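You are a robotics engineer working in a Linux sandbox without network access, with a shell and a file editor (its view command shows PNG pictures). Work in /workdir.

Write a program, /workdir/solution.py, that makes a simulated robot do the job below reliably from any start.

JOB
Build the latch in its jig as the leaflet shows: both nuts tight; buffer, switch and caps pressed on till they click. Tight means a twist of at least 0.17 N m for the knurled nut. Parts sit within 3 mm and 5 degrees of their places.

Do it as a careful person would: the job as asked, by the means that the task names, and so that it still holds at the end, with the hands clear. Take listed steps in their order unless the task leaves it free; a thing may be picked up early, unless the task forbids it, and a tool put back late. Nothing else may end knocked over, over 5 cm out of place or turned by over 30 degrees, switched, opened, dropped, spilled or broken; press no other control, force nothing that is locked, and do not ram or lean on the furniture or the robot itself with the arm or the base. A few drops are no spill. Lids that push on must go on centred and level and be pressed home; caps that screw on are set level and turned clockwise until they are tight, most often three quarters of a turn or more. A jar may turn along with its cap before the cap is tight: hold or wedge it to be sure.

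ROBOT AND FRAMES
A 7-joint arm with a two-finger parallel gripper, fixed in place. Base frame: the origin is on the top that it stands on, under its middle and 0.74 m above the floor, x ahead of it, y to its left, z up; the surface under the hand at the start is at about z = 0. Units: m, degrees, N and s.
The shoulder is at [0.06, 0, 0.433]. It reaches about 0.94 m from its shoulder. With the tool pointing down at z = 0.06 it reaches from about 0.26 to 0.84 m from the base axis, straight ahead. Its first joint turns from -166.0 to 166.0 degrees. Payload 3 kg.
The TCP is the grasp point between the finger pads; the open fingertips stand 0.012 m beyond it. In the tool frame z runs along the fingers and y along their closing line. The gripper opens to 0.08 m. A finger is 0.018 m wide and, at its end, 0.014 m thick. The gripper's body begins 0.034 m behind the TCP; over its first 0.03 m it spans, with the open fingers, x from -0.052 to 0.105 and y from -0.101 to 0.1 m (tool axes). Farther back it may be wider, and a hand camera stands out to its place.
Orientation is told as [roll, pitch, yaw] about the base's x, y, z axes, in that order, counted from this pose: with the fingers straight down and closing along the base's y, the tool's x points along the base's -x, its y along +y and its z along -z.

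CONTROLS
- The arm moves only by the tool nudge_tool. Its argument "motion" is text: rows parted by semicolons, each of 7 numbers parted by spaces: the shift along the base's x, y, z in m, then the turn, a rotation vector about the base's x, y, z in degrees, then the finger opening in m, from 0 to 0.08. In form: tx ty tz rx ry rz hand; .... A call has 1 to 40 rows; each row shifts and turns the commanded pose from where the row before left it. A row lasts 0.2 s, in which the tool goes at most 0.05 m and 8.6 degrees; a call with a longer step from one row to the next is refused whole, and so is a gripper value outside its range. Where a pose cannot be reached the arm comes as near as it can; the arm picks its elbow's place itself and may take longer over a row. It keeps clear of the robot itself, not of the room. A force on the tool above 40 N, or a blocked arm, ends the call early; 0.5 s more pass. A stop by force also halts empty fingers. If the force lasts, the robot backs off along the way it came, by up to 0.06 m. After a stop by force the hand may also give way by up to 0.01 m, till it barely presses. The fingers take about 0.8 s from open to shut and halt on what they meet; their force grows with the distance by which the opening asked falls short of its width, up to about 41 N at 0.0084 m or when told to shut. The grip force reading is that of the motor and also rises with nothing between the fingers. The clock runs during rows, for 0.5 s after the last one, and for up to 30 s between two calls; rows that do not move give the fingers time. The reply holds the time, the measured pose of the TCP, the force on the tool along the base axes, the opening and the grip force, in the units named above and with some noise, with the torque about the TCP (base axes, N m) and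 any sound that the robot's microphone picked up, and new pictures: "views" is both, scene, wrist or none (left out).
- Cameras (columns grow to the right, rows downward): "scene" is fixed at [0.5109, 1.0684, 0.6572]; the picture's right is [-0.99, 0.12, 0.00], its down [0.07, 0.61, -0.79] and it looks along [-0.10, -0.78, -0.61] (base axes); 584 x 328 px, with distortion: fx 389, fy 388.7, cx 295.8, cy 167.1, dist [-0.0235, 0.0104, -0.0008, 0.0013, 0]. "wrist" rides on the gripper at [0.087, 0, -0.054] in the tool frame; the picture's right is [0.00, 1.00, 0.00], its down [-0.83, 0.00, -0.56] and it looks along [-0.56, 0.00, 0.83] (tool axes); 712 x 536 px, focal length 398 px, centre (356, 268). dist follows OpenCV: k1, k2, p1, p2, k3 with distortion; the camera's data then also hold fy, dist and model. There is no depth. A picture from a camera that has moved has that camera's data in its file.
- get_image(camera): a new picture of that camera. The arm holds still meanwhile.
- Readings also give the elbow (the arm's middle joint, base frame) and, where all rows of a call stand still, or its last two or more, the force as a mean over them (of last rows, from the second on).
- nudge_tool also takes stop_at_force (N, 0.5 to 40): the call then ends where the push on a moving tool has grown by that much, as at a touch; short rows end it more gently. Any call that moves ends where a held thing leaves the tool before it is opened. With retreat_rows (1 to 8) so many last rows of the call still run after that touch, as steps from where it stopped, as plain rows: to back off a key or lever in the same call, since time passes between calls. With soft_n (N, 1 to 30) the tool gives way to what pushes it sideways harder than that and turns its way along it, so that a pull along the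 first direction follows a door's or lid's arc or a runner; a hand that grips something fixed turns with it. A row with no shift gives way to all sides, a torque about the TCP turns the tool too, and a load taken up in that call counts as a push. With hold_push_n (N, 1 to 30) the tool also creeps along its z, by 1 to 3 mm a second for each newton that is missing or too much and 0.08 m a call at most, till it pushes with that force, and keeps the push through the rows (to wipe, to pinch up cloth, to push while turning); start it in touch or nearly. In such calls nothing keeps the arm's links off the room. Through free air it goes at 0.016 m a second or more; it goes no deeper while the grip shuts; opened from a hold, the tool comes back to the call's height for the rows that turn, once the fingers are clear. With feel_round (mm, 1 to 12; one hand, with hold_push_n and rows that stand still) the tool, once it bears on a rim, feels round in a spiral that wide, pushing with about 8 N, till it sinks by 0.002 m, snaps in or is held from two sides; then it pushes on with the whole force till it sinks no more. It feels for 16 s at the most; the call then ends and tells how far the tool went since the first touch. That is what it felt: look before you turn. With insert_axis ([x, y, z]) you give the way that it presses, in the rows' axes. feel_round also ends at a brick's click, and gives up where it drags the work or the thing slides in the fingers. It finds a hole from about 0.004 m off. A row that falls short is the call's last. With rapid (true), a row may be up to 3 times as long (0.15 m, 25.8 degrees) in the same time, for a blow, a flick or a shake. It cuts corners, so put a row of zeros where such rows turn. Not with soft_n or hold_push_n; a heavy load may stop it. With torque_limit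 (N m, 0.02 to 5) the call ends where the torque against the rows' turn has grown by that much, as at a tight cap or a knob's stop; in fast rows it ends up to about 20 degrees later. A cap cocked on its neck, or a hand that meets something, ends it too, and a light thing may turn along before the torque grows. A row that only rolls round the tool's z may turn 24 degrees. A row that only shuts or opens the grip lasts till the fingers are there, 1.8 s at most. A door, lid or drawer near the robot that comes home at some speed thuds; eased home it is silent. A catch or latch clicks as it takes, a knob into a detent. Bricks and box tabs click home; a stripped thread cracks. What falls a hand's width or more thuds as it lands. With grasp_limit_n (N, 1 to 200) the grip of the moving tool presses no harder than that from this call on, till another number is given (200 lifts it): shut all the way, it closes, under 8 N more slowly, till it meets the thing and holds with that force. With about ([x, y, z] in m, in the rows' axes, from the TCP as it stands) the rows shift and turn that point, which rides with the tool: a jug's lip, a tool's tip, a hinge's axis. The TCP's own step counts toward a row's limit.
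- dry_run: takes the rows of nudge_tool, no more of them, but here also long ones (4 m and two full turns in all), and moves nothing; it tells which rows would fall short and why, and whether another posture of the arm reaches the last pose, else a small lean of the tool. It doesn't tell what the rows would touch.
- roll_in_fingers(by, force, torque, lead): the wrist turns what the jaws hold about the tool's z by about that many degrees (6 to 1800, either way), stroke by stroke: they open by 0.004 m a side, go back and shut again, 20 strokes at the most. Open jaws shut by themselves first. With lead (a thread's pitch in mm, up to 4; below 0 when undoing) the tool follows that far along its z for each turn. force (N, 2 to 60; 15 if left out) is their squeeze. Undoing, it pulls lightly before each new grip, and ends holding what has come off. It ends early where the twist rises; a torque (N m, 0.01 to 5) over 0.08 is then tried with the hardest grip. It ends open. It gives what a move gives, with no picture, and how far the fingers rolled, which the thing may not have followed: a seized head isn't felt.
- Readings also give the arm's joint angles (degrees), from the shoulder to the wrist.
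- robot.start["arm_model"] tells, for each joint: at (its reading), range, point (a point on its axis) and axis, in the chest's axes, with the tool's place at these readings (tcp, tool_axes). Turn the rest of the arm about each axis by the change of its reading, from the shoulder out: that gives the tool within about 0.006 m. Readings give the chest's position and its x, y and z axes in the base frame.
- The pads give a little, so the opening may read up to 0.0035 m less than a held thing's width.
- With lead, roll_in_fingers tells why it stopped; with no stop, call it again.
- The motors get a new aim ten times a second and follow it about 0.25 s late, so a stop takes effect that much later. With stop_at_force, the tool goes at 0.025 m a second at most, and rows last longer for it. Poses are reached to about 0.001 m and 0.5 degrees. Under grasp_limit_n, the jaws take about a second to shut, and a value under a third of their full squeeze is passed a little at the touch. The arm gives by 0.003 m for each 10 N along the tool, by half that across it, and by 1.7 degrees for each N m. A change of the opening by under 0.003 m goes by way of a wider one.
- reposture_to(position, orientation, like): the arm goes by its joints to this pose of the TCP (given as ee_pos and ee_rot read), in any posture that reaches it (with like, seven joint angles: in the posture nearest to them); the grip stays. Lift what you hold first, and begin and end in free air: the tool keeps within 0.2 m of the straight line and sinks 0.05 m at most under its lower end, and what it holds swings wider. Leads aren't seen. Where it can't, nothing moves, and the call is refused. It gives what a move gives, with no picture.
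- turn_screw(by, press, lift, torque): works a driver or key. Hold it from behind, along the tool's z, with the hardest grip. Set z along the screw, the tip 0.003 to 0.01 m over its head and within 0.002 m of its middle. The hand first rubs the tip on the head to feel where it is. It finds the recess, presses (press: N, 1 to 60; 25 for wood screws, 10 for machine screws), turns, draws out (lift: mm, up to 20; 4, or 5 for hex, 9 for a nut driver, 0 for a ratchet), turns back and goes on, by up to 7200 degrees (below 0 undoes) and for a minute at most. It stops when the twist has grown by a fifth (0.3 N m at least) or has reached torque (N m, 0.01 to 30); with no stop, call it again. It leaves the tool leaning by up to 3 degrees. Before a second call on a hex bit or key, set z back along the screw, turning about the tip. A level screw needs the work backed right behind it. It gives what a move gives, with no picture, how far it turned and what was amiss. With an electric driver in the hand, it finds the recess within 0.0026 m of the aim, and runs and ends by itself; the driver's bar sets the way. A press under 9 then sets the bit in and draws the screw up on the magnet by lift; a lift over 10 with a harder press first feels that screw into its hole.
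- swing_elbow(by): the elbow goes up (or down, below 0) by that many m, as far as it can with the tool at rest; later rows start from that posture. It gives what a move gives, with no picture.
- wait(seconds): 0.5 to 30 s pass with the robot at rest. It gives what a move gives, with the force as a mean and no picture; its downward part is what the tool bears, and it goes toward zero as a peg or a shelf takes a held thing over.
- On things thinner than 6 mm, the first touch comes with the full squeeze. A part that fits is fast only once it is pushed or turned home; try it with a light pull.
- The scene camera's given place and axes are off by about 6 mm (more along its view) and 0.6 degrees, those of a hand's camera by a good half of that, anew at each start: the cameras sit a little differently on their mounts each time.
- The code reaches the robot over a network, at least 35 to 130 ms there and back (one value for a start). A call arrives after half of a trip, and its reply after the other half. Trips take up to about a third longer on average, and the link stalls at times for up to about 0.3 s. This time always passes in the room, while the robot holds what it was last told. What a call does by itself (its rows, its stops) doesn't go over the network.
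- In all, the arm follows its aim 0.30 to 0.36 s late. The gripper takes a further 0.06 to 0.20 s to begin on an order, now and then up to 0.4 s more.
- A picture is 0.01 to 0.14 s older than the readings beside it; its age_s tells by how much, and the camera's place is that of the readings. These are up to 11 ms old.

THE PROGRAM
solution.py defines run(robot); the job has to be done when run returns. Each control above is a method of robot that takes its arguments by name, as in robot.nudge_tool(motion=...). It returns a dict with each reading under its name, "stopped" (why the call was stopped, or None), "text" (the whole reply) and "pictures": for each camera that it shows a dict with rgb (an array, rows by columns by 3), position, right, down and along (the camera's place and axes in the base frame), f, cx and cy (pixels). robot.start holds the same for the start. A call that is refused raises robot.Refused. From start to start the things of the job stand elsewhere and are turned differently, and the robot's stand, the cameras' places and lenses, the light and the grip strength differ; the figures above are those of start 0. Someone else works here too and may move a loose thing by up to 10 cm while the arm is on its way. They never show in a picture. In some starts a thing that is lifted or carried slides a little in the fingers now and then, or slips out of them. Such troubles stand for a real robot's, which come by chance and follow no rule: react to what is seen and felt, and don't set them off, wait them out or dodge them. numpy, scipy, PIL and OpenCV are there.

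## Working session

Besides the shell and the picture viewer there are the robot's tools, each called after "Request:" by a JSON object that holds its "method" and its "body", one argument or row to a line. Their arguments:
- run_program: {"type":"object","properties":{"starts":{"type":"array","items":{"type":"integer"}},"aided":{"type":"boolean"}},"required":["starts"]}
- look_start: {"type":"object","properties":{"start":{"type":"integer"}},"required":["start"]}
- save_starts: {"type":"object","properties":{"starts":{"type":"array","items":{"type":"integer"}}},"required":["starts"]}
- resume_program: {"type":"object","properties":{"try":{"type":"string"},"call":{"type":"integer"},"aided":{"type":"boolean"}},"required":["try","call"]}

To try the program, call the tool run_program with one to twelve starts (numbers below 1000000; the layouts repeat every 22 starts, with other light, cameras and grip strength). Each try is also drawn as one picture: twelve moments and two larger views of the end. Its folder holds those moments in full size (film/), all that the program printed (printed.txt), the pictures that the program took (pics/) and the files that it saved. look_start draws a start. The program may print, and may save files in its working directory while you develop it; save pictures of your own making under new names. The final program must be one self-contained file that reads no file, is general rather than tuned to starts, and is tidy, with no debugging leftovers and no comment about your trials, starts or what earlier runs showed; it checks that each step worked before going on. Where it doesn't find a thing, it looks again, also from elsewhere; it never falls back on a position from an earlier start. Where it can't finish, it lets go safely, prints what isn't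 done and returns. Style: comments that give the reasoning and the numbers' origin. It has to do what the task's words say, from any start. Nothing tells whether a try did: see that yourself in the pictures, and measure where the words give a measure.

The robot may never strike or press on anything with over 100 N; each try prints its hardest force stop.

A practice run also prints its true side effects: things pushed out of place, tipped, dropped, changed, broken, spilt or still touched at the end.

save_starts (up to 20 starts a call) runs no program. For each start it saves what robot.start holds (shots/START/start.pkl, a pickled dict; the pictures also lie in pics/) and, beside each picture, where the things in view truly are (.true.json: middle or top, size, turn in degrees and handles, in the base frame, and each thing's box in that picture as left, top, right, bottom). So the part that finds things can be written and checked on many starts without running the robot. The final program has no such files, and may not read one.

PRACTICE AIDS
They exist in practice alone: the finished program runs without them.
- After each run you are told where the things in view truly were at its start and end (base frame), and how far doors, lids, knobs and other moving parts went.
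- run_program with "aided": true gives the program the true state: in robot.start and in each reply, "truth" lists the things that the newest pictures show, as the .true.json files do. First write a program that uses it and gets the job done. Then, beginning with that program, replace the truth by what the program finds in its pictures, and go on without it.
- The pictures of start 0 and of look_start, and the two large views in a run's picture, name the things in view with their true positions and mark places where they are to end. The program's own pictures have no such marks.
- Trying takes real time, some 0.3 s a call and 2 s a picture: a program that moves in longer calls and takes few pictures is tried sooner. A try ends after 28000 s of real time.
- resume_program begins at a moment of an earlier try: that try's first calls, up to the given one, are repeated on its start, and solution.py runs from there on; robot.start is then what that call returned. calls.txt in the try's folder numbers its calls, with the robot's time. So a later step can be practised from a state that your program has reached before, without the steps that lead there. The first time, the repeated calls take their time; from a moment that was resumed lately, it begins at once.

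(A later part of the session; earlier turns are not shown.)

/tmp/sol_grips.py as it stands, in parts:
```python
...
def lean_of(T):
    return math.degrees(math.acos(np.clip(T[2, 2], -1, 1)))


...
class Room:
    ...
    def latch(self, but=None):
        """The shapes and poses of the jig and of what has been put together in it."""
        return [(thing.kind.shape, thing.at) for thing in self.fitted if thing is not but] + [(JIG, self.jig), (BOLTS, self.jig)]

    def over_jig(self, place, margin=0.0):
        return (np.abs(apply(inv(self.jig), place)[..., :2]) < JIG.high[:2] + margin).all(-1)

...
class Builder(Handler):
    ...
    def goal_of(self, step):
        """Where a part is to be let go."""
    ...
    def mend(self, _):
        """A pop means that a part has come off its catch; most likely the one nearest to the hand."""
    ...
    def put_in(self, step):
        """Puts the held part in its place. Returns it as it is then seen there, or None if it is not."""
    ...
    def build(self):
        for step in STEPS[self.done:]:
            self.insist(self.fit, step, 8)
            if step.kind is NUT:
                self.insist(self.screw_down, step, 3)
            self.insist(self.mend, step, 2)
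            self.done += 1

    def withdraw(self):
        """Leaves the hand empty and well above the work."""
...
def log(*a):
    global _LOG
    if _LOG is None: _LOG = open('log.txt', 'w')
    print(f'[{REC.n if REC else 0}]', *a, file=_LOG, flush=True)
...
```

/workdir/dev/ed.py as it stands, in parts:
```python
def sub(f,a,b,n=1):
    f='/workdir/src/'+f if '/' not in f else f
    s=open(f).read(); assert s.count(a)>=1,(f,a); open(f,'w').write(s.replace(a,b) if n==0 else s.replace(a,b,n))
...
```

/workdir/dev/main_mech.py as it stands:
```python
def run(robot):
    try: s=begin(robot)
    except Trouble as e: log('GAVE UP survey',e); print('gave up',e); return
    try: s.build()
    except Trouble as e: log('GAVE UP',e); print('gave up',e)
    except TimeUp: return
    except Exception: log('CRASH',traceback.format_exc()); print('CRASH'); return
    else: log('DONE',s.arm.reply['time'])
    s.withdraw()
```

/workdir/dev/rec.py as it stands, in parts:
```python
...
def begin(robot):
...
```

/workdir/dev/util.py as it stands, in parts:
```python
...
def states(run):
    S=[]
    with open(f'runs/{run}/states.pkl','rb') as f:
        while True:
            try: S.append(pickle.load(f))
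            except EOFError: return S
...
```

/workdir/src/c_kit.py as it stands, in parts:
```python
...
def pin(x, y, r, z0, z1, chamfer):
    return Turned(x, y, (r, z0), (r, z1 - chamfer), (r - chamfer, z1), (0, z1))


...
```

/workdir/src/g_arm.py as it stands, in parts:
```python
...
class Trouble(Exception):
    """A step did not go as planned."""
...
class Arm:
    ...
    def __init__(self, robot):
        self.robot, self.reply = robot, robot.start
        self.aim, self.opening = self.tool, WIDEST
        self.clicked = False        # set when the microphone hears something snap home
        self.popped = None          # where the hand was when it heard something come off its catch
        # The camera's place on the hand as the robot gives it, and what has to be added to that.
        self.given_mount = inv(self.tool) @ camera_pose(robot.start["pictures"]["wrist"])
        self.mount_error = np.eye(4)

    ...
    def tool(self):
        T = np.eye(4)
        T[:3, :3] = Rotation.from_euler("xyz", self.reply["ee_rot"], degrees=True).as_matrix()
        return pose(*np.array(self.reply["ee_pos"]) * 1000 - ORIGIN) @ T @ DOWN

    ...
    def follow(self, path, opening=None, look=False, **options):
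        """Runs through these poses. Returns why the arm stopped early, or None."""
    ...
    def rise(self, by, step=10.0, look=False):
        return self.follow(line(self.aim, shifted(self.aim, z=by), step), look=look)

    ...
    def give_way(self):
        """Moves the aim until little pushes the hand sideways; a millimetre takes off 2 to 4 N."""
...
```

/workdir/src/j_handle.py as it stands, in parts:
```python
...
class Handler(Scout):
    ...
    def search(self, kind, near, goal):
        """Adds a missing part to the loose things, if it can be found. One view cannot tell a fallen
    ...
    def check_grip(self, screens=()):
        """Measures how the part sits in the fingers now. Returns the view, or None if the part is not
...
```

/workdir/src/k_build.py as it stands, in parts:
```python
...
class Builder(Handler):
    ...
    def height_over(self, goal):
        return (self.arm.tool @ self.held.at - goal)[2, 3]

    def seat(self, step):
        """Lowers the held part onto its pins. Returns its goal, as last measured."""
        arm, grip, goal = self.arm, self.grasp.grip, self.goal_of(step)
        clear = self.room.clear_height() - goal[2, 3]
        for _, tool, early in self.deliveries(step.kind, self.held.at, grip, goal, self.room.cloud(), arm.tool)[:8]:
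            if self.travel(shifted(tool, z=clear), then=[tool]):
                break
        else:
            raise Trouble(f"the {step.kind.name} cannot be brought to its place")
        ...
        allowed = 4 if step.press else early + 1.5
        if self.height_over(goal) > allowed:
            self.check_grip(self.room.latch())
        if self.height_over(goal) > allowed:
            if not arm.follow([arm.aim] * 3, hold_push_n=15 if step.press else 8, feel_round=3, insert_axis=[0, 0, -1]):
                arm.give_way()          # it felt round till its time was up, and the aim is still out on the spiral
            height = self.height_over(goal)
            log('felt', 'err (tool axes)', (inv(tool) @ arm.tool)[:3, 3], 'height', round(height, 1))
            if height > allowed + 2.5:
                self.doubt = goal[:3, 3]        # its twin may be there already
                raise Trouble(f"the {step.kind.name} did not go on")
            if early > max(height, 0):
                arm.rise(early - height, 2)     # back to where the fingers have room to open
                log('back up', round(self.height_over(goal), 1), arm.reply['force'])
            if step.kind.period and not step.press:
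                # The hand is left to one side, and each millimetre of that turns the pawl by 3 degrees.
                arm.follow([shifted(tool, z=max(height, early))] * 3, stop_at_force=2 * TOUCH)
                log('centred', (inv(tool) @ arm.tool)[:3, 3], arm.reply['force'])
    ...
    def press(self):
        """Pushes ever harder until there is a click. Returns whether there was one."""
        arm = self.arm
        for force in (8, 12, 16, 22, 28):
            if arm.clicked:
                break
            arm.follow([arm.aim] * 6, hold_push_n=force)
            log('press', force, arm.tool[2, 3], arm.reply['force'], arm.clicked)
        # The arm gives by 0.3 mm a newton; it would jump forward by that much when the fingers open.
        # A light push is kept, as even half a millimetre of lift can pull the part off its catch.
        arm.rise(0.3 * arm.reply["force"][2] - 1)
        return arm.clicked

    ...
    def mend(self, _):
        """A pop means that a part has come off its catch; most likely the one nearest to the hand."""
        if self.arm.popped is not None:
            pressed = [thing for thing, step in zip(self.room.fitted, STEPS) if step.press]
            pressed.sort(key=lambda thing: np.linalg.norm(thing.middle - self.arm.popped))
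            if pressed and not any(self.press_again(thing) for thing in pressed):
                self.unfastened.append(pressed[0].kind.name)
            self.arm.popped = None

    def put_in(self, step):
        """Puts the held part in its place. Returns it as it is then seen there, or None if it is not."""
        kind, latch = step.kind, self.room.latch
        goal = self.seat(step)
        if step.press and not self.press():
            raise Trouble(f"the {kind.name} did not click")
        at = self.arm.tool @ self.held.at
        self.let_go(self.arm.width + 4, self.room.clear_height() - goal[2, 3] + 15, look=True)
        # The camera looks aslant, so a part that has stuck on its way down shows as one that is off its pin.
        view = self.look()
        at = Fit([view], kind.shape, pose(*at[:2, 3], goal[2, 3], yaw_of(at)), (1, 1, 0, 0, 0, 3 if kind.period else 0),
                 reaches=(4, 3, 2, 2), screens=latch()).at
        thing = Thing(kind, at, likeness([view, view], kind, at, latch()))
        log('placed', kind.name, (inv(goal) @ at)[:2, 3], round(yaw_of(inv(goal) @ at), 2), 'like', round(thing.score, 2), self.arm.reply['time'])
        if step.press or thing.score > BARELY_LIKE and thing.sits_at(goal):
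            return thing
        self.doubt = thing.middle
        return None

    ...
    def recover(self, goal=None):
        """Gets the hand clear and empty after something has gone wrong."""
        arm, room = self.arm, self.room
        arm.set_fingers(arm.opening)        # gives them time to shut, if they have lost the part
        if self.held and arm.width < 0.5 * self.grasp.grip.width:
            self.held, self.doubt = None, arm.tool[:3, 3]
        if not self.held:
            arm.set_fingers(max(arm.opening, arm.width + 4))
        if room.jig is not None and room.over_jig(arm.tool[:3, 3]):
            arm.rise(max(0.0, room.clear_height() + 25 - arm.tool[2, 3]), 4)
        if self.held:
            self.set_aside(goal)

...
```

```bash
cd /workdir && cat dev/ed.py; grep -n "def sits_at" -A12 src/*.py; cat > /tmp/buf.py <<'E'
import glob,re,sys
for d in sorted(glob.glob('runs/0[4-5]*_start*')):
    try: L=open(d+'/log.txt').read().splitlines()
    except: continue
    row=[]
    for i,l in enumerate(L):
        if 'checkpoint seat sensor' in l or 'checkpoint seat push' in l:
            out=[]
            h=re.search(r'height (\S+)',L[i-1])
            for k in L[i+1:i+16]:
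                if 'felt' in k: out.append('felt'+k.split('height')[-1])
                elif '] press ' in k:
                    mm=re.search(r'press (\d+) (\S+) (\[.*\]) (\w+)',k); f=eval(mm[3]); out.append(f"{mm[1]}({(f[0]**2+f[1]**2)**.5:.0f}){'*' if mm[4]=='True' else ''}")
                elif 'snap' in k and not any('(' in o for o in out): out.append('SNAP')
                elif 'placed' in k or 'TROUBLE' in k:
                    out.append('T' if 'TROUBLE' in k else ''); break
            row.append(l.split()[-1][:3]+' '+(h and h[1])+' '+' '.join(out))
    if row: print(d[5:],' | '.join(row))
E
python3 /tmp/buf.py | cut -c1-170
```

```text
def sub(f,a,b,n=1):
    f='/workdir/src/'+f if '/' not in f else f
    s=open(f).read(); assert s.count(a)>=1,(f,a); open(f,'w').write(s.replace(a,b) if n==0 else s.replace(a,b,n))
def between(f,a,b,new):
    f='/workdir/src/'+f if '/' not in f else f
    s=open(f).read(); i=s.index(a); j=s.index(b,i) if b else len(s); open(f,'w').write(s[:i]+new+s[j:])
src/e_view.py:55:    def sits_at(self, goal):
src/e_view.py-56-        """Whether it is at this pose, with something to spare of the job's 3 mm and 5 degrees."""
src/e_view.py-57-        off = inv(goal) @ self.at
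src/e_view.py-58-        turn = wrap(yaw_of(off), self.kind.period) if self.kind.period else 0
src/e_view.py-59-        return np.linalg.norm(off[:3, 3]) < 2.2 and abs(turn) < 4 and lean_of(off) < 3
src/e_view.py-60-
src/e_view.py-61-
src/e_view.py-62-class View:
src/e_view.py-63-    """A picture and the pinhole camera that took it; for the wrist camera also the hand's pose and opening."""
src/e_view.py-64-
src/e_view.py-65-    def __init__(self, picture, camera, tool=None, opening=WIDEST):
src/e_view.py-66-        self.camera, self.tool, self.opening = camera, tool, opening
src/e_view.py-67-        self.f, self.centre = picture["f"], np.array([picture["cx"], picture["cy"]])
048_start1015 swi 7.0 SNAP felt 0.1 
048_start63 swi 0.3  | cap 7.0 SNAP felt 0.3  | cap 1.8 8(4) 12(5)* 
048_start69 swi 7.4 SNAP felt -0.5  | cap 7.1 SNAP felt -1.3  | cap 1.0 8(3) 12(5)* 
048_start71 swi 0.2  | cap 6.3 SNAP felt 0.0  | cap 1.8 8(1) 12(3)* 
048_start72 swi 6.6 SNAP felt -0.8  | cap 7.3 SNAP felt 0.1  | cap 8.4 SNAP felt 0.2 
048_start73 swi 7.7 SNAP felt 0.0  | cap 1.3 8(2) 12(4)*  | cap 7.6 SNAP felt 0.5 
048_start74 swi 7.9 SNAP felt 0.2  | cap 7.0 SNAP felt 0.2  | cap 7.7 SNAP felt 0.2 
048_start75 swi 0.3  | cap 7.0 SNAP felt 0.2  | cap 1.7 SNAP 8(0)* 
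059_start1015 swi 8.0 SNAP felt 0.2  | cap 7.5 SNAP felt 0.3  | cap 1.3 SNAP 8(3)* 
059_start76 swi 8.1 SNAP felt 0.1  | cap 1.3 SNAP 8(7)*  | cap 7.2 SNAP felt 0.5 
059_start77 swi 9.0 SNAP felt 0.9  | cap 7.9 SNAP felt -0.9  | cap 1.8 8(2) 12(3)* 
059_start78 swi 0.1  | cap 7.0 SNAP felt 0.2  | cap 1.4 8(2) 12(5)* 
059_start79 swi 8.5 SNAP felt 0.4  | cap 1.6 SNAP 8(2)*  | cap 7.8 SNAP felt 0.5 
059_start80 swi 0.2  | cap 7.3 SNAP felt -0.5  | cap 6.3 SNAP felt 0.2 
059_start90 swi 0.2  | cap 6.2 SNAP felt -0.0  | cap 1.3 SNAP 8(1)* 
059_start91 swi 0.1 
```

```bash
cd /workdir && cat > /tmp/e.py <<'E'
exec(open('/workdir/dev/ed.py').read())
sub('k_build.py','''            if arm.clicked:
                break
            arm.follow([arm.aim] * 6, hold_push_n=force)
''','''            if arm.clicked:
                break
            if force > 12:
                arm.give_way()      # under load the arm also gives sideways, which can jam a part on its pin
            arm.follow([arm.aim] * 6, hold_push_n=force)
''')
sub('k_build.py','''            if height > allowed + 2.5:
                self.doubt''','''            # A finger that meets a wall also ends the feeling round, with the part beside its pin.
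            if height > allowed + (0 if step.press and self.distance_from(goal) > 2 else 2.5):
                self.doubt''')
sub('k_build.py','''    def seat(self, step):''','''    def distance_from(self, goal):
        return np.linalg.norm((self.arm.tool @ self.held.at - goal)[:2, 3])

    def seat(self, step):''')
sub('k_build.py','''            raise Trouble(f"the {kind.name} did not click")
''','''            self.check_grip(latch())
            log('no click', self.distance_from(goal), self.height_over(goal), lean_of(self.arm.tool @ self.held.at))
            if self.distance_from(goal) > 2 or lean_of(self.arm.tool @ self.held.at) > 5:
                raise Trouble(f"the {kind.name} did not click")
            # It is jammed on its pin and would lift the plate, so it is left for the fingertips to press home.
            self.arm.give_way()
            self.arm.popped = goal[:3, 3]
''')
sub('k_build.py','''        """A pop means that a part has come off its catch; most likely the one nearest to the hand."""''',
'''        """Presses home a part that is off its catch; after a pop, most likely the one nearest to the hand."""''')
sub('k_build.py','''        if room.jig is not None and room.over_jig(arm.tool[:3, 3]):
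            arm.rise(''','''        if room.jig is not None and room.over_jig(arm.tool[:3, 3]):
            arm.give_way()                  # a part that binds on a pin would lift the plate
            arm.rise(''')
sub('g_arm.py','''# where the hand was when it heard something come off its catch''','''# where a part was heard to come off its catch, or would not go on''')
E
python3 /tmp/e.py; cat build.sh clean.sh; sed -n 60,80p runs/059_start91/calls.txt | cut -c1-120; python3 dev/mk_state.py 059_start91 69 | cut -c1-600; python3 - <<'E'
import pickle
S=[]
with open('/workdir/runs/059_start91/states.pkl','rb') as f:
    while True:
        try: S.append(pickle.load(f))
        except EOFError: break
print([(n,t) for n,t,_ in S][:8])
E
```

```text
#!/bin/bash
# build.sh [dev files...]
cd /workdir
python3 - "$@" <<'PY'
import glob,sys
parts=[open(f).read().strip('\n') for f in sorted(glob.glob('src/*.py'))+sys.argv[1:]]
open('solution.py','w').write('\n\n\n'.join(parts)+'\n')
PY
python3 -m py_compile solution.py && wc -l solution.py
#!/bin/bash
cd /workdir
python3 - <<'PY'
import glob,re
parts=[open(f).read().strip('\n') for f in sorted(glob.glob('src/*.py'))]
text='\n\n\n'.join(parts)+'\n'
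text=''.join(l for l in text.splitlines(True) if not re.match(r'\s*(log|log_call|checkpoint)\(',l))
open('solution.py','w').write(text)
PY
python3 -m py_compile solution.py && wc -l solution.py
grep -nE "log\(|checkpoint|traceback|open\(|pickle|\bstarts? [0-9]|trial" solution.py
60 108.8 s nudge_tool
61 110.4 s dry_run
62 111.9 s nudge_tool
63 114.2 s nudge_tool
64 115.7 s nudge_tool
65 117.2 s nudge_tool
66 117.6 s dry_run
67 119.7 s nudge_tool
68 123.3 s nudge_tool
69 125.9 s nudge_tool
70 126.0 s get_image
71 139.3 s nudge_tool
72 141.2 s nudge_tool
73 143.0 s nudge_tool
74 144.9 s nudge_tool
75 146.8 s nudge_tool
76 148.7 s nudge_tool
77 149.6 s nudge_tool
78 150.5 s nudge_tool
79 153.9 s nudge_tool
80 156.2 s dry_run
[(28, 'survey'), (39, 'seat back plate'), (42, 'back plate'), (54, 'seat sensor switch'), (58, 'sensor switch'), (69, 'seat rubber buffer'), (77, 'trouble'), (109, 'trouble'), (257, 'trouble')]
[(28, 'survey'), (39, 'seat back plate'), (42, 'back plate'), (54, 'seat sensor switch'), (58, 'sensor switch'), (69, 'seat rubber buffer'), (77, 'trouble'), (109, 'trouble')]
```

```bash
cd /workdir && cat > dev/main_press.py <<'E'
def run(robot):
    global STEPS
    s=begin(robot); s.arm.aim=s.arm.tool
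    STEPS=STEPS[:s.done+2]
    step=STEPS[s.done]
    s.seat=lambda step:(s.__dict__.pop('seat'),s.goal_of(step))[1]
    if SKIP: s.press=lambda:(s.__dict__.pop('press'),False)[1]
    try:
        thing=s.put_in(step); s.room.fitted.append(thing); s.mend(step); s.done+=1
        s.build()
    except Trouble as e: log('GAVE UP',e); print('gave up',e)
    except Exception: log('CRASH',traceback.format_exc()); print('CRASH'); return
    else: log('DONE',s.arm.reply['time'],s.unfastened)
    s.withdraw()
E
echo "SKIP=False" > dev/skip.py; ./build.sh dev/rec.py dev/state.py dev/main_press.py dev/skip.py
```

```text
2328 solution.py
```

Request:
{"method": "resume_program", "body": {
  "try": "059_start91",
  "call": 71
}}

```text
start 91: the program ran to its end; ended at 213 s after 41 calls; force stops 0; side effects: none; picture: runs/060_start91/film.png
truly, at the start (base frame, m): back plate middle [0.133, 0.764, 0.019], turned -87.0 degrees; forked claw middle [0.147, 0.239, 0.005], turned -65.0 degrees; pawl middle [0.014, 0.233, 0.014], turned 120.0 degrees; flanged bush middle [0.01, 0.662, 0.01], turned -176.0 degrees; coil spring middle [0.335, 0.354, 0.004], turned -68.0 degrees; spacer sleeve middle [0.103, 0.623, 0.01], turned 18.0 degrees; flanged bush middle [0.228, 0.644, 0.01], turned 56.0 degrees; coil spring middle [0.049, 0.548, 0.004], turned 116.0 degrees; spacer sleeve middle [0.349, 0.569, 0.01], turned -11.0 degrees; cover plate middle [0.287, 0.474, 0.01], turned 91.0 degrees; release lever middle [0.097, 0.374, 0.011], turned 152.0 degrees; rubber buffer middle [0.046, 0.497, 0.008], turned -35.0 degrees; sensor switch middle [0.053, 0.633, 0.008], turned 178.0 degrees; knurled nut middle [-0.085, 0.379, 0.008], turned 147.0 degrees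; push cap middle [-0.031, 0.527, 0.007], turned -102.0 degrees; knurled nut middle [0.422, 0.119, 0.008], turned 55.0 degrees
truly, at the end (base frame, m): back plate middle [0.179, 0.5, 0.039], turned -90.0 degrees; forked claw middle [0.147, 0.239, 0.005], turned -65.0 degrees; pawl middle [0.014, 0.233, 0.014], turned 120.0 degrees; flanged bush middle [0.181, 0.528, 0.033], turned 163.0 degrees; coil spring middle [0.335, 0.354, 0.004], turned -68.0 degrees; spacer sleeve middle [0.103, 0.623, 0.01], turned 18.0 degrees; flanged bush middle [0.228, 0.644, 0.01], turned 56.0 degrees; coil spring middle [0.049, 0.548, 0.004], turned 116.0 degrees; spacer sleeve middle [0.349, 0.569, 0.01], turned -11.0 degrees; cover plate middle [0.287, 0.474, 0.01], turned 91.0 degrees; release lever middle [0.097, 0.374, 0.011], turned 152.0 degrees; rubber buffer middle [0.196, 0.504, 0.031], turned -47.0 degrees; sensor switch middle [0.162, 0.556, 0.031], turned 89.0 degrees; knurled nut middle [-0.085, 0.379, 0.008], turned 147.0 degrees; push cap middle [-0.031, 0.527, 0.007], turned -102.0 degrees; push cap middle [0.144, 0.643, 0.007], turned 177.0 degrees
```

```bash
cd /workdir && cut -c1-170 runs/060_start91/log.txt | head -30; echo "SKIP=True" > dev/skip.py; ./build.sh dev/rec.py dev/state.py dev/main_press.py dev/skip.py
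```

```text
[1] press 8 42.7 [0.8, -3.1, 6.1] False
[2] press 12 42.2 [-0.6, -4.5, 12.4] False
[3]    gave way [-0.6 -4.5] [1.4, -2.4, 9.0]
[4] press 16 41.6 [0.6, -4.5, 14.9] False
[5]    gave way [ 0.6 -4.5] [2.0, -3.0, 14.1]
[6]    gave way [ 2. -3.] [2.3, -0.6, 12.6]
[7] press 22 40.800000000000004 [1.3, -4.0, 21.5] False
[8]    gave way [ 1.3 -4. ] [2.4, -0.9, 21.4]
[9] press 28 40.300000000000004 [3.0, -2.2, 26.3] False
[11]   grip 12.9 [ 0.  -1.5 -1. ] moved [ 0.01  0.06 -1.52] [ 0.04 -0.99 -0.  ] 0.96
[11] no click 0.36663683148975373 0.46420041448266147 1.7443233978618262
[12]    gave way [4.5 4. ] [1.9, 0.9, 12.5]
[15] placed rubber buffer [0.21 1.19] 69.13 like 0.7 162.1
[18]    heard: snap
[20] pressed again rubber buffer True
[22] approach flanged bush False True [664.06  94.3   20.   -74.3    0.     0.  ] 13 21.0 [98.6, 50.8, -4.5, 96.2, 6.3, 33.5, 70.7]
[22]   seen flanged bush [ 0.83 -0.13 -0.  ] [ 0. -0. -0.] 0.92
[24] approach flanged bush True True [663.87  94.23  20.   -74.23  -0.    -0.  ] 13 21.0 [97.9, 57.3, -3.9, 92.3, 6.4, 30.9, 70.5]
[24]   seen flanged bush [ 0.15 -0.31  0.  ] [0. 0. 0.] 0.87
[25]   at grasp [-0.66  1.55  0.3 ] None
[26]   corrected [-0.26  0.45  0.4 ] None
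[27] shut 12.1 13 40.3 [0.7, 0.3, -0.1] middle [-0.7   0.37 10.49] moved [0.12 0.71 0.  ] [-0. -0. -0.] 0.61
[30]   grip 12.1 [0. 0. 0.] moved [ 0.09  0.02 -0.04] [ 0.08  0.29 -0.  ] 0.69
[30]   plate [ 0.04 -0.19] 0.09 0.87 546
[30] over [541.63  77.08  43.2  -76.9   -0.28   0.1 ] early 8.0 room 2.6 [86.2, 37.3, -7.4, 124.4, 14.0, 19.1, 66.5]
[32] seat err [0.4  0.08 7.7 ] [ 0.26 -0.15 -0.18] [2.7, 1.2, 0.5] height 7.7
[32] checkpoint seat flanged bush
[35] placed flanged bush [0.18 0.06] 69.61 like 0.69 207.9
[35] checkpoint flanged bush
[35] DONE 207.9 []
2328 solution.py
```

Request:
{"method": "resume_program", "body": {
  "try": "059_start91",
  "call": 77
}}

```text
start 91: the program ran to its end; ended at 209 s after 33 calls; force stops 0; side effects: none; picture: runs/061_start91/film.png
truly, at the start (base frame, m): back plate middle [0.133, 0.764, 0.019], turned -87.0 degrees; forked claw middle [0.147, 0.239, 0.005], turned -65.0 degrees; pawl middle [0.014, 0.233, 0.014], turned 120.0 degrees; flanged bush middle [0.01, 0.662, 0.01], turned -176.0 degrees; coil spring middle [0.335, 0.354, 0.004], turned -68.0 degrees; spacer sleeve middle [0.103, 0.623, 0.01], turned 18.0 degrees; flanged bush middle [0.228, 0.644, 0.01], turned 56.0 degrees; coil spring middle [0.049, 0.548, 0.004], turned 116.0 degrees; spacer sleeve middle [0.349, 0.569, 0.01], turned -11.0 degrees; cover plate middle [0.287, 0.474, 0.01], turned 91.0 degrees; release lever middle [0.097, 0.374, 0.011], turned 152.0 degrees; rubber buffer middle [0.046, 0.497, 0.008], turned -35.0 degrees; sensor switch middle [0.053, 0.633, 0.008], turned 178.0 degrees; knurled nut middle [-0.085, 0.379, 0.008], turned 147.0 degrees; push cap middle [-0.031, 0.527, 0.007], turned -102.0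 degrees; knurled nut middle [0.422, 0.119, 0.008], turned 55.0 degrees
truly, at the end (base frame, m): back plate middle [0.179, 0.5, 0.039], turned -90.0 degrees; forked claw middle [0.147, 0.239, 0.005], turned -65.0 degrees; pawl middle [0.014, 0.233, 0.014], turned 120.0 degrees; flanged bush middle [0.181, 0.528, 0.033], turned 159.0 degrees; coil spring middle [0.335, 0.354, 0.004], turned -68.0 degrees; spacer sleeve middle [0.103, 0.623, 0.01], turned 18.0 degrees; flanged bush middle [0.228, 0.644, 0.01], turned 56.0 degrees; coil spring middle [0.049, 0.548, 0.004], turned 116.0 degrees; spacer sleeve middle [0.349, 0.569, 0.01], turned -11.0 degrees; cover plate middle [0.287, 0.474, 0.01], turned 91.0 degrees; release lever middle [0.097, 0.374, 0.011], turned 152.0 degrees; rubber buffer middle [0.196, 0.504, 0.031], turned -55.0 degrees; sensor switch middle [0.162, 0.556, 0.031], turned 89.0 degrees; knurled nut middle [-0.085, 0.379, 0.008], turned 147.0 degrees; push cap middle [-0.031, 0.527, 0.007], turned -102.0 degrees; push cap middle [0.144, 0.643, 0.007], turned 177.0 degrees
```

```bash
cd /workdir && cut -c1-170 runs/061_start91/log.txt | head -12; cat > /tmp/e.py <<'E'
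exec(open('/workdir/dev/ed.py').read())
sub('k_build.py','''# under load the arm also gives sideways, which can jam a part on its pin''','''# under load the arm also gives sideways, and would lever the pin''')
E
python3 /tmp/e.py; cat src/a_geom.py | head -40; cat src/h_room.py
```

```text
[0]   grip 13.4 [ 0.   -1.25 -3.  ] moved [ 0.02  0.03 -1.31] [ 0.14 -2.77 -0.  ] 0.89
[0] no click 0.9995312857578158 -0.10359470136248916 3.4802903869716038
[1]    gave way [ 4.3 -5.4] [1.8, -3.5, 10.0]
[2]    gave way [ 1.8 -3.5] [0.2, -0.8, 10.0]
[5] placed rubber buffer [0.41 0.91] 69.05 like 0.71 157.9
[8]    heard: snap
[10] pressed again rubber buffer True
[12] approach flanged bush False True [664.06  94.3   20.   -74.3    0.     0.  ] 13 21.0 [98.7, 50.9, -4.5, 96.1, 6.1, 33.6, 71.0]
[12]   seen flanged bush [ 0.47 -0.18 -0.  ] [-0.  0.  0.] 0.91
[14] approach flanged bush True True [663.84  94.26  20.   -74.26   0.     0.  ] 13 21.0 [98.1, 57.4, -4.0, 91.7, 6.1, 31.3, 70.8]
[14]   seen flanged bush [ 0.56 -0.02  0.  ] [ 0.  0. -0.] 0.87
[15]   at grasp [ 0.18 -0.48  0.8 ] None
"""Builds the latch in its jig as the leaflet shows.

The wrist camera is first calibrated on the jig, and the parts are then found by fitting models of
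them to the colours and edges in its pictures. Each part is looked at again just before it is
gripped, measured in the fingers, lowered onto its pins by feel and checked in its place. The buffer,
the switch and the caps are pressed until they click, and the nuts are turned until the wrist reads
enough twist. A part that has been moved or has fallen is searched for, and stood up again if need be.
"""

import itertools
import math

import cv2
import numpy as np
from scipy.spatial import ConvexHull, cKDTree
from scipy.spatial.transform import Rotation

# Lengths are millimetres and angles degrees throughout; only the calls to the robot use metres.
# A pose is a 4 x 4 matrix. Heights count from the bench, which touch puts 0.4 mm over the base's origin.
ORIGIN = np.array([0.0, 0.0, 0.4])


def pose(x=0.0, y=0.0, z=0.0, yaw=0.0):
    c, s = math.cos(math.radians(yaw)), math.sin(math.radians(yaw))
    return np.array([[c, -s, 0, x], [s, c, 0, y], [0, 0, 1, z], [0, 0, 0, 1.0]])


def screw(shift=(0, 0, 0), turn=(0, 0, 0)):
    """The pose with this origin and this rotation vector."""
    T = np.eye(4)
    T[:3, :3] = cv2.Rodrigues(np.radians(np.asarray(turn, float)))[0]
    T[:3, 3] = shift
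    return T


def inv(T):
    U = np.eye(4)
    U[:3, :3] = T[:3, :3].T
    U[:3, 3] = -T[:3, :3].T @ T[:3, 3]
    return U
# ---------------------------------------------------------------------------------------------
# What is where, and how to get past it
# ---------------------------------------------------------------------------------------------

# The robot stands on a plate that overhangs the bench (measured with the wrist camera).
STAND = np.array([(-200.0, -131.0, 69.0), (147.0, 216.0, 102.0)])
TRUNK = np.array([(*p, z) for p in arc(*SHOULDER[:2], 94, 0, 355, 60) for z in range(100, 440, 12)])
# The part of the bench that is searched, in the jig's frame: about what the arm can reach of it.
FIELD = np.array([(-470.0, -330.0), (530.0, 290.0)])
LIFT = 30.0         # takes a part over the others on the bench


def patch(corner, side_a, side_b, step):
    """Points all over a parallelogram."""
    a, b = (np.linspace(0, 1, int(np.linalg.norm(side) / step) + 2)[:, None] * side for side in (side_a, side_b))
    return (corner + a[:, None] + b).reshape(-1, 3)


def keep_off(points, margin):
    return np.c_[points, np.full(len(points), margin)]


def clearance(tool, opening, cloud, held=None):
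    """The room left between the hand, with what it holds, and the bench or a cloud of points (x, y,
    z, margin to keep from it); below 0 they are too near. Capped at 20 mm."""
    bodies = [(tool, finger_boxes(opening)), (tool, BODY)]
    if held is not None:
        bodies.append((tool @ held.at, np.array([(held.kind.shape.low, held.kind.shape.high)])))
    room = 20.0
    for at, boxes in bodies:
        corners = apply(at, corners_of(boxes))
        # Only the pads, and what they hold, may come near the bench.
        room = min(room, (corners[..., 2].min(1) - np.where((np.arange(len(boxes)) < 2) & (boxes is not BODY), 1, 4)).min())
        near = cloud
        for axis in (2, 0, 1):
            reach = near[:, 3] + max(room, 0)
            near = near[(near[:, axis] + reach > corners[..., axis].min()) & (near[:, axis] - reach < corners[..., axis].max())]
        local = apply(inv(at), near[:, :3])
        beyond = np.maximum(boxes[:, :1] - local, local - boxes[:, 1:])
        gaps = np.linalg.norm(np.maximum(beyond, 0), axis=2) + np.minimum(beyond.max(2), 0)
        room = (gaps - near[:, 3]).min(initial=room)
    return room


class Room:
    def __init__(self):
        self.jig = self.leaflet = None
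        self.loose, self.fitted, self.backdrop = [], [], []
        low, (x, y, z) = STAND[0], np.diag(STAND[1] - STAND[0])
        self.fixed = [keep_off(np.vstack([patch(low + z, x, y, 9), patch(low + x, y, z, 7), patch(low, x, z, 7),
                                          patch(low + y, x, z, 7)]), 4), keep_off(TRUNK, 10)]

    def leaflet_corners(self):
        lean = math.radians(LEAFLET_LEAN)
        section = [(0, 0), (LEAFLET_HEIGHT * math.sin(lean), LEAFLET_HEIGHT * math.cos(lean)), (LEAFLET_DEPTH, 0)]
        return apply(self.leaflet, [(x * LEAFLET_WIDTH / 2, y, z) for x in (-1, 1) for y, z in section])

    def place_leaflet(self, at):
        """The leaflet, and the wall that may rise right behind its prop."""
        self.leaflet = at
        foot, top, back, other_foot = self.leaflet_corners()[:4]
        width = other_foot - foot
        card = np.vstack([patch(foot, width, top - foot, 10), patch(back, width, top - back, 20)])
        wall = patch(apply(self.jig, (-800, apply(inv(self.jig), back)[1], 0)), self.jig[:3, 0] * 1600, (0, 0, 700), 25)
        self.backdrop = [keep_off(card, 10), keep_off(wall, 10)]

    def add(self, thing, keep):
        """Adds a loose thing in place of whatever had been seen there, but for the things to keep."""
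        self.loose = [other for other in self.loose if not other.overlaps(thing)
                      or any(kept.kind is other.kind and kept.overlaps(other) for kept in keep)] + [thing]

    def latch(self, but=None):
        """The shapes and poses of the jig and of what has been put together in it."""
        return [(thing.kind.shape, thing.at) for thing in self.fitted if thing is not but] + [(JIG, self.jig), (BOLTS, self.jig)]

    def over_jig(self, place, margin=0.0):
        return (np.abs(apply(inv(self.jig), place)[..., :2]) < JIG.high[:2] + margin).all(-1)

    def clear_height(self):
        """The level at which a part's foot passes over the latch as it stands."""
        return 12 + max(apply(at, shape.high)[2] for shape, at in self.latch())

    def lift_for(self, thing):
        """How far to lift a part: clear of the latch's pins, or over its neighbours but not into the stand."""
        low, high = thing.corners.min(0), thing.corners.max(0)
        if self.over_jig(thing.corners).any():
            return self.clear_height() - low[2]
        roofed = (low[:2] < STAND[1, :2] + 5).all() and (high[:2] > STAND[0, :2] - 5).all()
        return min(LIFT, STAND[0, 2] - 6 - high[2]) if roofed else LIFT

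    def cloud(self, close_to=None, but=None):
        """Everything to keep off. The latch and the thing about to be gripped are known precisely,
        the other loose things less so."""
        parts = self.fixed + self.backdrop
        if self.jig is not None:
            parts.append(keep_off(apply(self.jig, np.vstack([JIG.skin, BOLTS.skin])), 0.3))
        for thing in self.fitted + self.loose:
            if thing is not but:
                margin = 0.3 if thing is close_to or thing in self.fitted else 2.0
                parts.append(keep_off(apply(thing.at, thing.kind.shape.skin), margin))
        return np.vstack(parts)

    def routes(self, start, goal, opening, held=None):
        """Free ways between two poses, the shortest first: straight, by a greater height, and, next
        to the robot's stand, outward from it before going up."""
        cloud = self.cloud()
        ends = [(end[:3, 3], clearance(end, opening, cloud, held)) for end in (start, goal)]

        def free(tool):
            # Near its ends the way may be as narrow as they are.
            needed = min([6] + [room - 0.5 + 0.05 * max(np.linalg.norm(tool[:3, 3] - place) - 50, 0) for place, room in ends])
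            return clearance(tool, opening, cloud, held) >= needed

        a, b = stance_of(start), stance_of(goal)
        for out in (0, 260, 330):
            if out and min(a[0], b[0]) >= out:
                continue
            for height in (0, 90, 120, 170, 230, 320):
                if 0 < height <= min(a[2], b[2]):
                    continue
                outside = [np.r_[max(s[0], out), s[1:]] for s in (a, b)]
                raised = [np.r_[s[:2], max(s[2], height), s[3:]] for s in outside]
                corners = [tool_at(s) for s in (a, outside[0], raised[0], raised[1], outside[1], b)]
                legs = [pair for pair in zip(corners, corners[1:]) if not np.allclose(*pair, atol=1e-3)]
                if all(free(tool) for leg in legs for tool in line(*leg, 14, 6)):
                    # A still row at each corner keeps the lagging arm from cutting it.
                    yield [tool for leg in legs for tool in line(*leg) + [leg[1]]][:-1] or [goal]

    def hide_surroundings(self, view):
        """Blinds a view to all that is neither bench nor jig, and to the label's lettering."""
        view.mask(corners_of(STAND))
        view.mask(TRUNK[::7])
        view.mask(apply(self.jig, [(x, y, DECK) for x, y in rectangle(*LABEL)]))
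        if self.leaflet is not None:
            view.mask(self.leaflet_corners())
        rows, columns = np.mgrid[:view.size[1]:4, :view.size[0]:4]
        spots = apply(inv(self.jig), view.on_level(np.dstack([columns, rows]), 10))[..., :2]
        beyond = ((spots < FIELD[0]) | (spots > FIELD[1])).any(2)
        view.blind |= cv2.resize(beyond.astype(np.uint8), tuple(view.size), interpolation=cv2.INTER_NEAREST)

    def hide_from(self, view):
        """Blinds a view to all that is not open bench."""
        self.hide_surroundings(view)
        view.mask(apply(self.jig, corners_of(np.array([JIG.low - (2, 2, 0), (*JIG.high[:2] + 2, DECK + 2)]))))
        for shape, at in self.latch() + [(thing.kind.shape, thing.at) for thing in self.loose if not thing.stands]:
            view.mask(apply(at, shape.hull))
```

```bash
cd /workdir && cat src/i_look.py
```

```text
# ---------------------------------------------------------------------------------------------
# Getting to know the bench
# ---------------------------------------------------------------------------------------------

OVERHEAD = 300.0        # with the TCP this high the fingers pass over the leaflet


class Scout:
    """Moves the hand about the room and keeps what it sees there up to date."""

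    def __init__(self, robot):
        self.robot, self.arm, self.room = robot, Arm(robot), Room()
        self.held = None            # the thing in the fingers, with its pose in the tool frame
        self.bench_colour = None

    def travel(self, goal, opening=None, look=True, then=()):
        """Goes to a pose through free air, if there is a way and the arm can go on from there
        through the poses `then`. Returns whether it did."""
        arm = self.arm
        if not self.held:
            arm.raise_elbow()
        span = arm.width if self.held else max(arm.width, opening or 0)
        for path in itertools.islice(self.room.routes(arm.aim, goal, span, self.held), 3):
            if arm.can_follow(path + list(then)):
                stopped = arm.follow(path + [goal] * (0 if look else 2), opening, look)
                if not stopped and np.linalg.norm((arm.tool - goal)[:3, 3]) > 2.5:
                    stopped = arm.follow(line(arm.aim, goal) + [goal], look=look)
                if stopped:
                    raise Trouble(f"the arm was stopped on its way: {stopped}")
                return True
        return False

    def get_up(self):
        """Lifts the open hand. If it starts far round to the left, the forearm may be hooked behind the
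        tall post on the stand; it comes free by pointing straight up, leaning back as far as need be."""
        arm = self.arm
        arm.follow(line(arm.aim, shifted(arm.aim, z=max(0, OVERHEAD - arm.aim[2, 3]))), WIDEST)
        _, bearing, _, spin, *_ = stance_of(arm.aim)
        if bearing > 90 and not arm.can_follow(line(arm.aim, tool_at((450, 70, OVERHEAD, spin, 0, 0)))):
            for place in ((20, -20, 1330), (-150, -100, 1280), (-300, -100, 1200), (-450, -150, 1100)):
                if arm.reposture(pose(*place, 30)) and arm.unwind(tool_at((380, 60, 450, 0, 0, 0))):
                    break

    def straighten(self):
        """Moves past the shoulder can leave the first and third joints turned against each other, and
        moves with the hand in line with the forearm can leave the wrist turned over; either way a joint
        is then near its stop. That is undone high over the jig, where the hand has room to swing."""
        arm = self.arm
        _, _, upper_arm, _, forearm, *_ = arm.reply["joint angles"]
        if abs(upper_arm) > 70 or abs(forearm) > 110:
            place = (420, stance_of(self.room.jig @ DOWN)[1], OVERHEAD + 50)
            # A wrist that is turned over only gets up there with the fingers pointing outward.
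            for inward, spin in itertools.product((0, -30, -55), (stance_of(arm.tool)[3], 0)):
                if self.travel(tool_at((*place, spin, 0, inward)), look=False):
                    arm.unwind(tool_at((*place, 0, 0, 0)))
                    break

    def look(self):
        view = self.arm.view()
        self.bench_colour = view.sort_colours(self.bench_colour)
        return view

    def note(self, view):
        """Brings the list of loose things up to date from a view."""
        room = self.room
        room.hide_from(view)
        if self.held:
            view.mask(apply(view.tool, self.held.corners))
        taken = [thing.kind for thing in room.fitted + [self.held] if thing]
        for thing in list(room.loose):
            bare, in_sight = share_of(view, thing, view.colours["bench"])
            if bare > 0.6 and in_sight > 0.6:
                room.loose.remove(thing)
        for thing in find_things(view, [kind for kind in KINDS if taken.count(kind) < kind.count]):
            rivals = [other for other in room.loose if thing.overlaps(other)]
            if all(other.stands and (thing.trust > 0.9 * other.trust or
                                     thing.certain and other.kind is thing.kind and not thing.matches(other))
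                   for other in rivals):
                room.loose = [other for other in room.loose if other not in rivals] + [thing]
        return view

    def known(self, kind):
        return [thing for thing in self.room.loose if thing.kind is kind and thing.certain]

    def survey(self):
        """Gets to know the jig, the leaflet and all the parts."""
        self.get_up()
        self.find_jig()
        self.straighten()
        views = self.calibrate(self.find_leaflet())
        for view in itertools.chain(views, self.sweep(views)):
            self.note(view)
            if all(len(self.known(kind)) >= kind.count for kind in KINDS):
                break

    def facing(self, spot, distance, yaw, pitch=0.0):
        """The tool pose that has this spot in the middle of the wrist picture."""
        tool = pose(yaw=yaw) @ screw(turn=(0, pitch, 0)) @ DOWN
        return shifted(tool, *(spot - apply(tool @ self.arm.given_mount, (0, 0, distance))))

    def find_jig(self):
        """First with the scene camera; if the label does not show there, from above with the wrist camera."""
        picture = self.robot.start["pictures"]["scene"]
        for bearing in (None, 30, -15, 75, -60):
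            views = []
            if bearing is not None and self.travel(tool_at((340, bearing, OVERHEAD + 60, 0, 0, 0))):
                views.append(self.look())
                picture = self.robot.get_image(camera="scene")["pictures"]["scene"]
            views.append(View(picture, camera_pose(picture)))
            views[-1].sort_colours()
            for view in views:
                self.room.jig = find_jig(view)
                if self.room.jig is not None:
                    return
        raise Trouble("the jig was not found")

    def find_leaflet(self):
        """Looks from above the jig towards its back, which also gives a better place for the jig."""
        room = self.room
        for x, y, turn in ((0, 20, 90), (60, -40, 100), (-60, -40, 80), (0, -120, 60), (0, -120, 120), (0, -60, -90)):
            tool = room.jig @ pose(x, y, OVERHEAD, turn) @ DOWN
            if within_reach(tool) and self.travel(tool):
                view = self.look()
                jig = find_jig(view)
                room.jig = room.jig if jig is None else jig
                leaflet = find_leaflet(view, room.jig)
                if leaflet is not None and jig is not None:
                    room.place_leaflet(leaflet)
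                    return view
        raise Trouble("the leaflet and the jig were not found from above")

    def calibrate(self, high_view):
        """The camera is not quite where the robot says. Pictures of the jig from all sides and at
        several tilts give both the camera's true place on the hand and the jig's place."""
        room, views = self.room, [high_view]
        bearing = stance_of(room.jig @ DOWN)[1]
        stances = [(-70, -75, 0, 190), (10, -50, 0, 135), (70, -20, 25, 175), (-70, 30, -12, 180), (70, 75, 0, 160),
                   (-70, 120, 22, 170), (-10, 145, 0, 135), (70, 170, 0, 200)]
        if stance_of(self.arm.tool)[3] > 45:
            stances.reverse()
        for x, spin, pitch, distance in stances:
            for tilt in (pitch, 0):
                tool = self.facing(apply(room.jig, (x, -10, DECK)), distance, bearing + spin, tilt)
                if within_reach(tool) and clearance(tool, WIDEST, room.cloud()) > 10 and self.travel(tool):
                    views.append(self.look())
                    break
        fit = Fit(views, JIG, room.jig, (10, 10, 0, 0, 0, 5), reaches=(40, 40, 30, 30, 20, 20, 14, 9, 6, 4, 3, 2, 2),
                  mount_slack=(5, 5, 8, 0.6, 0.6, 0.6))
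        if len(views) < 5 or fit.support < 0.5:
            raise Trouble("the camera could not be calibrated on the jig")
        room.jig, self.arm.mount_error = fit.at, self.arm.mount_error @ fit.mount
        leaflet = find_leaflet(high_view, room.jig)
        if leaflet is not None:
            room.place_leaflet(leaflet)
        return views

    def sights(self, tool, spots):
        """Which of these spots the wrist camera shows, from this pose, well enough to tell the parts
        apart: at a pixel a millimetre or more, not too aslant and clear of the picture's edge."""
        camera = tool @ self.arm.given_mount
        eye, local = camera[:3, 3], apply(inv(camera), spots)
        seen = (local[:, 2] < 390) & (np.abs(local[:, :2]) < local[:, 2:] * (0.80, 0.58)).all(1)
        seen &= unit(eye - spots)[:, 2] > 0.6
        card = np.array([[(-LEAFLET_WIDTH / 2, 30, 0), (LEAFLET_WIDTH / 2, LEAFLET_DEPTH, LEAFLET_HEIGHT)]])
        for at, boxes in ((tool, finger_boxes(WIDEST - 16) + [[-5], [5]]), (np.eye(4), STAND[None] + [[-4], [4]]),
                          (self.room.leaflet, card), (self.room.jig, np.array([(JIG.low, JIG.high + (0, 0, 10))]))):
            seen[seen] = ~behind_boxes(apply(inv(at), spots[seen]), apply(inv(at), eye), boxes)
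        return seen

    def look_round(self, spot):
        """Close views of a spot from three sides. Next to the robot's stand they all come from outside it."""
        bearing, cloud, views = stance_of(pose(*spot) @ DOWN)[1], self.room.cloud(), {}
        for side in (-65, 45, 155)[::1 if stance_of(self.arm.tool)[3] < 45 else -1] + (120, 190):
            for aside, distance, pitch in itertools.product((0, 25, -25, 45, -45), (190, 240, 290), (12, 30, -5, -17)):
                tool = self.facing(spot, distance, bearing + side + aside, pitch)
                if (len(views) < 3 and all(abs(side + aside - other) > 30 for other in views)
                        and within_reach(tool) and clearance(tool, WIDEST, cloud) > 10
                        and (self.room.over_jig(spot, 15) or self.sights(tool, spot[None])[0]) and self.travel(tool, WIDEST)):
                    views[side + aside] = self.look()
                    break
        return list(views.values())

    def sweep(self, covered=(), near=None):
        """Yields views until the whole field has been seen, each from the pose that shows most of
        what is left; with `near`, the bench round that place comes first."""
        room = self.room
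        spots = apply(room.jig, patch(np.r_[FIELD[0], 10], *np.diag(np.r_[FIELD[1] - FIELD[0], 0])[:2], 30))
        spots = spots[np.linalg.norm(spots[:, :2] - SHOULDER[:2], axis=1) < 870]
        worth = np.ones(len(spots)) if near is None else 1 + 20 * (np.linalg.norm(spots - near, axis=1) < 130)
        for view in covered:
            worth = worth * ~self.sights(view.tool, spots)
        tools = [tool_at((reach, bearing, 200, spin, 0, 0)) @ screw(turn=(0, pitch, 0))
                 for reach in (280, 400, 520, 640) for bearing in range(-50, 101, 15)
                 for spin in range(-90, 181, 45) for pitch in (0, 25)]
        tools = [tool for tool in tools if within_reach(tool)]
        seen = np.array([self.sights(tool, spots) for tool in tools])
        stances, cloud = np.array([stance_of(tool) for tool in tools]), room.cloud()
        while (seen @ worth).max() >= 2:
            effort = np.abs(stances - stance_of(self.arm.tool)) @ (0.2, 2, 0, 1, 1, 1)
            i = np.argmax(seen @ worth / (400 + effort))
            if clearance(tools[i], WIDEST, cloud) > 15 and self.travel(tools[i], WIDEST):
                worth = worth * ~seen[i]
                yield self.look()
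            seen[i] = False
```

```bash
cd /workdir && ./build.sh dev/rec.py dev/main_mech.py; df -h /workdir | tail -1; du -sh runs
```

```text
2317 solution.py
/dev/vda        252G  8.6G   73G  11% /
6.9G	runs
```

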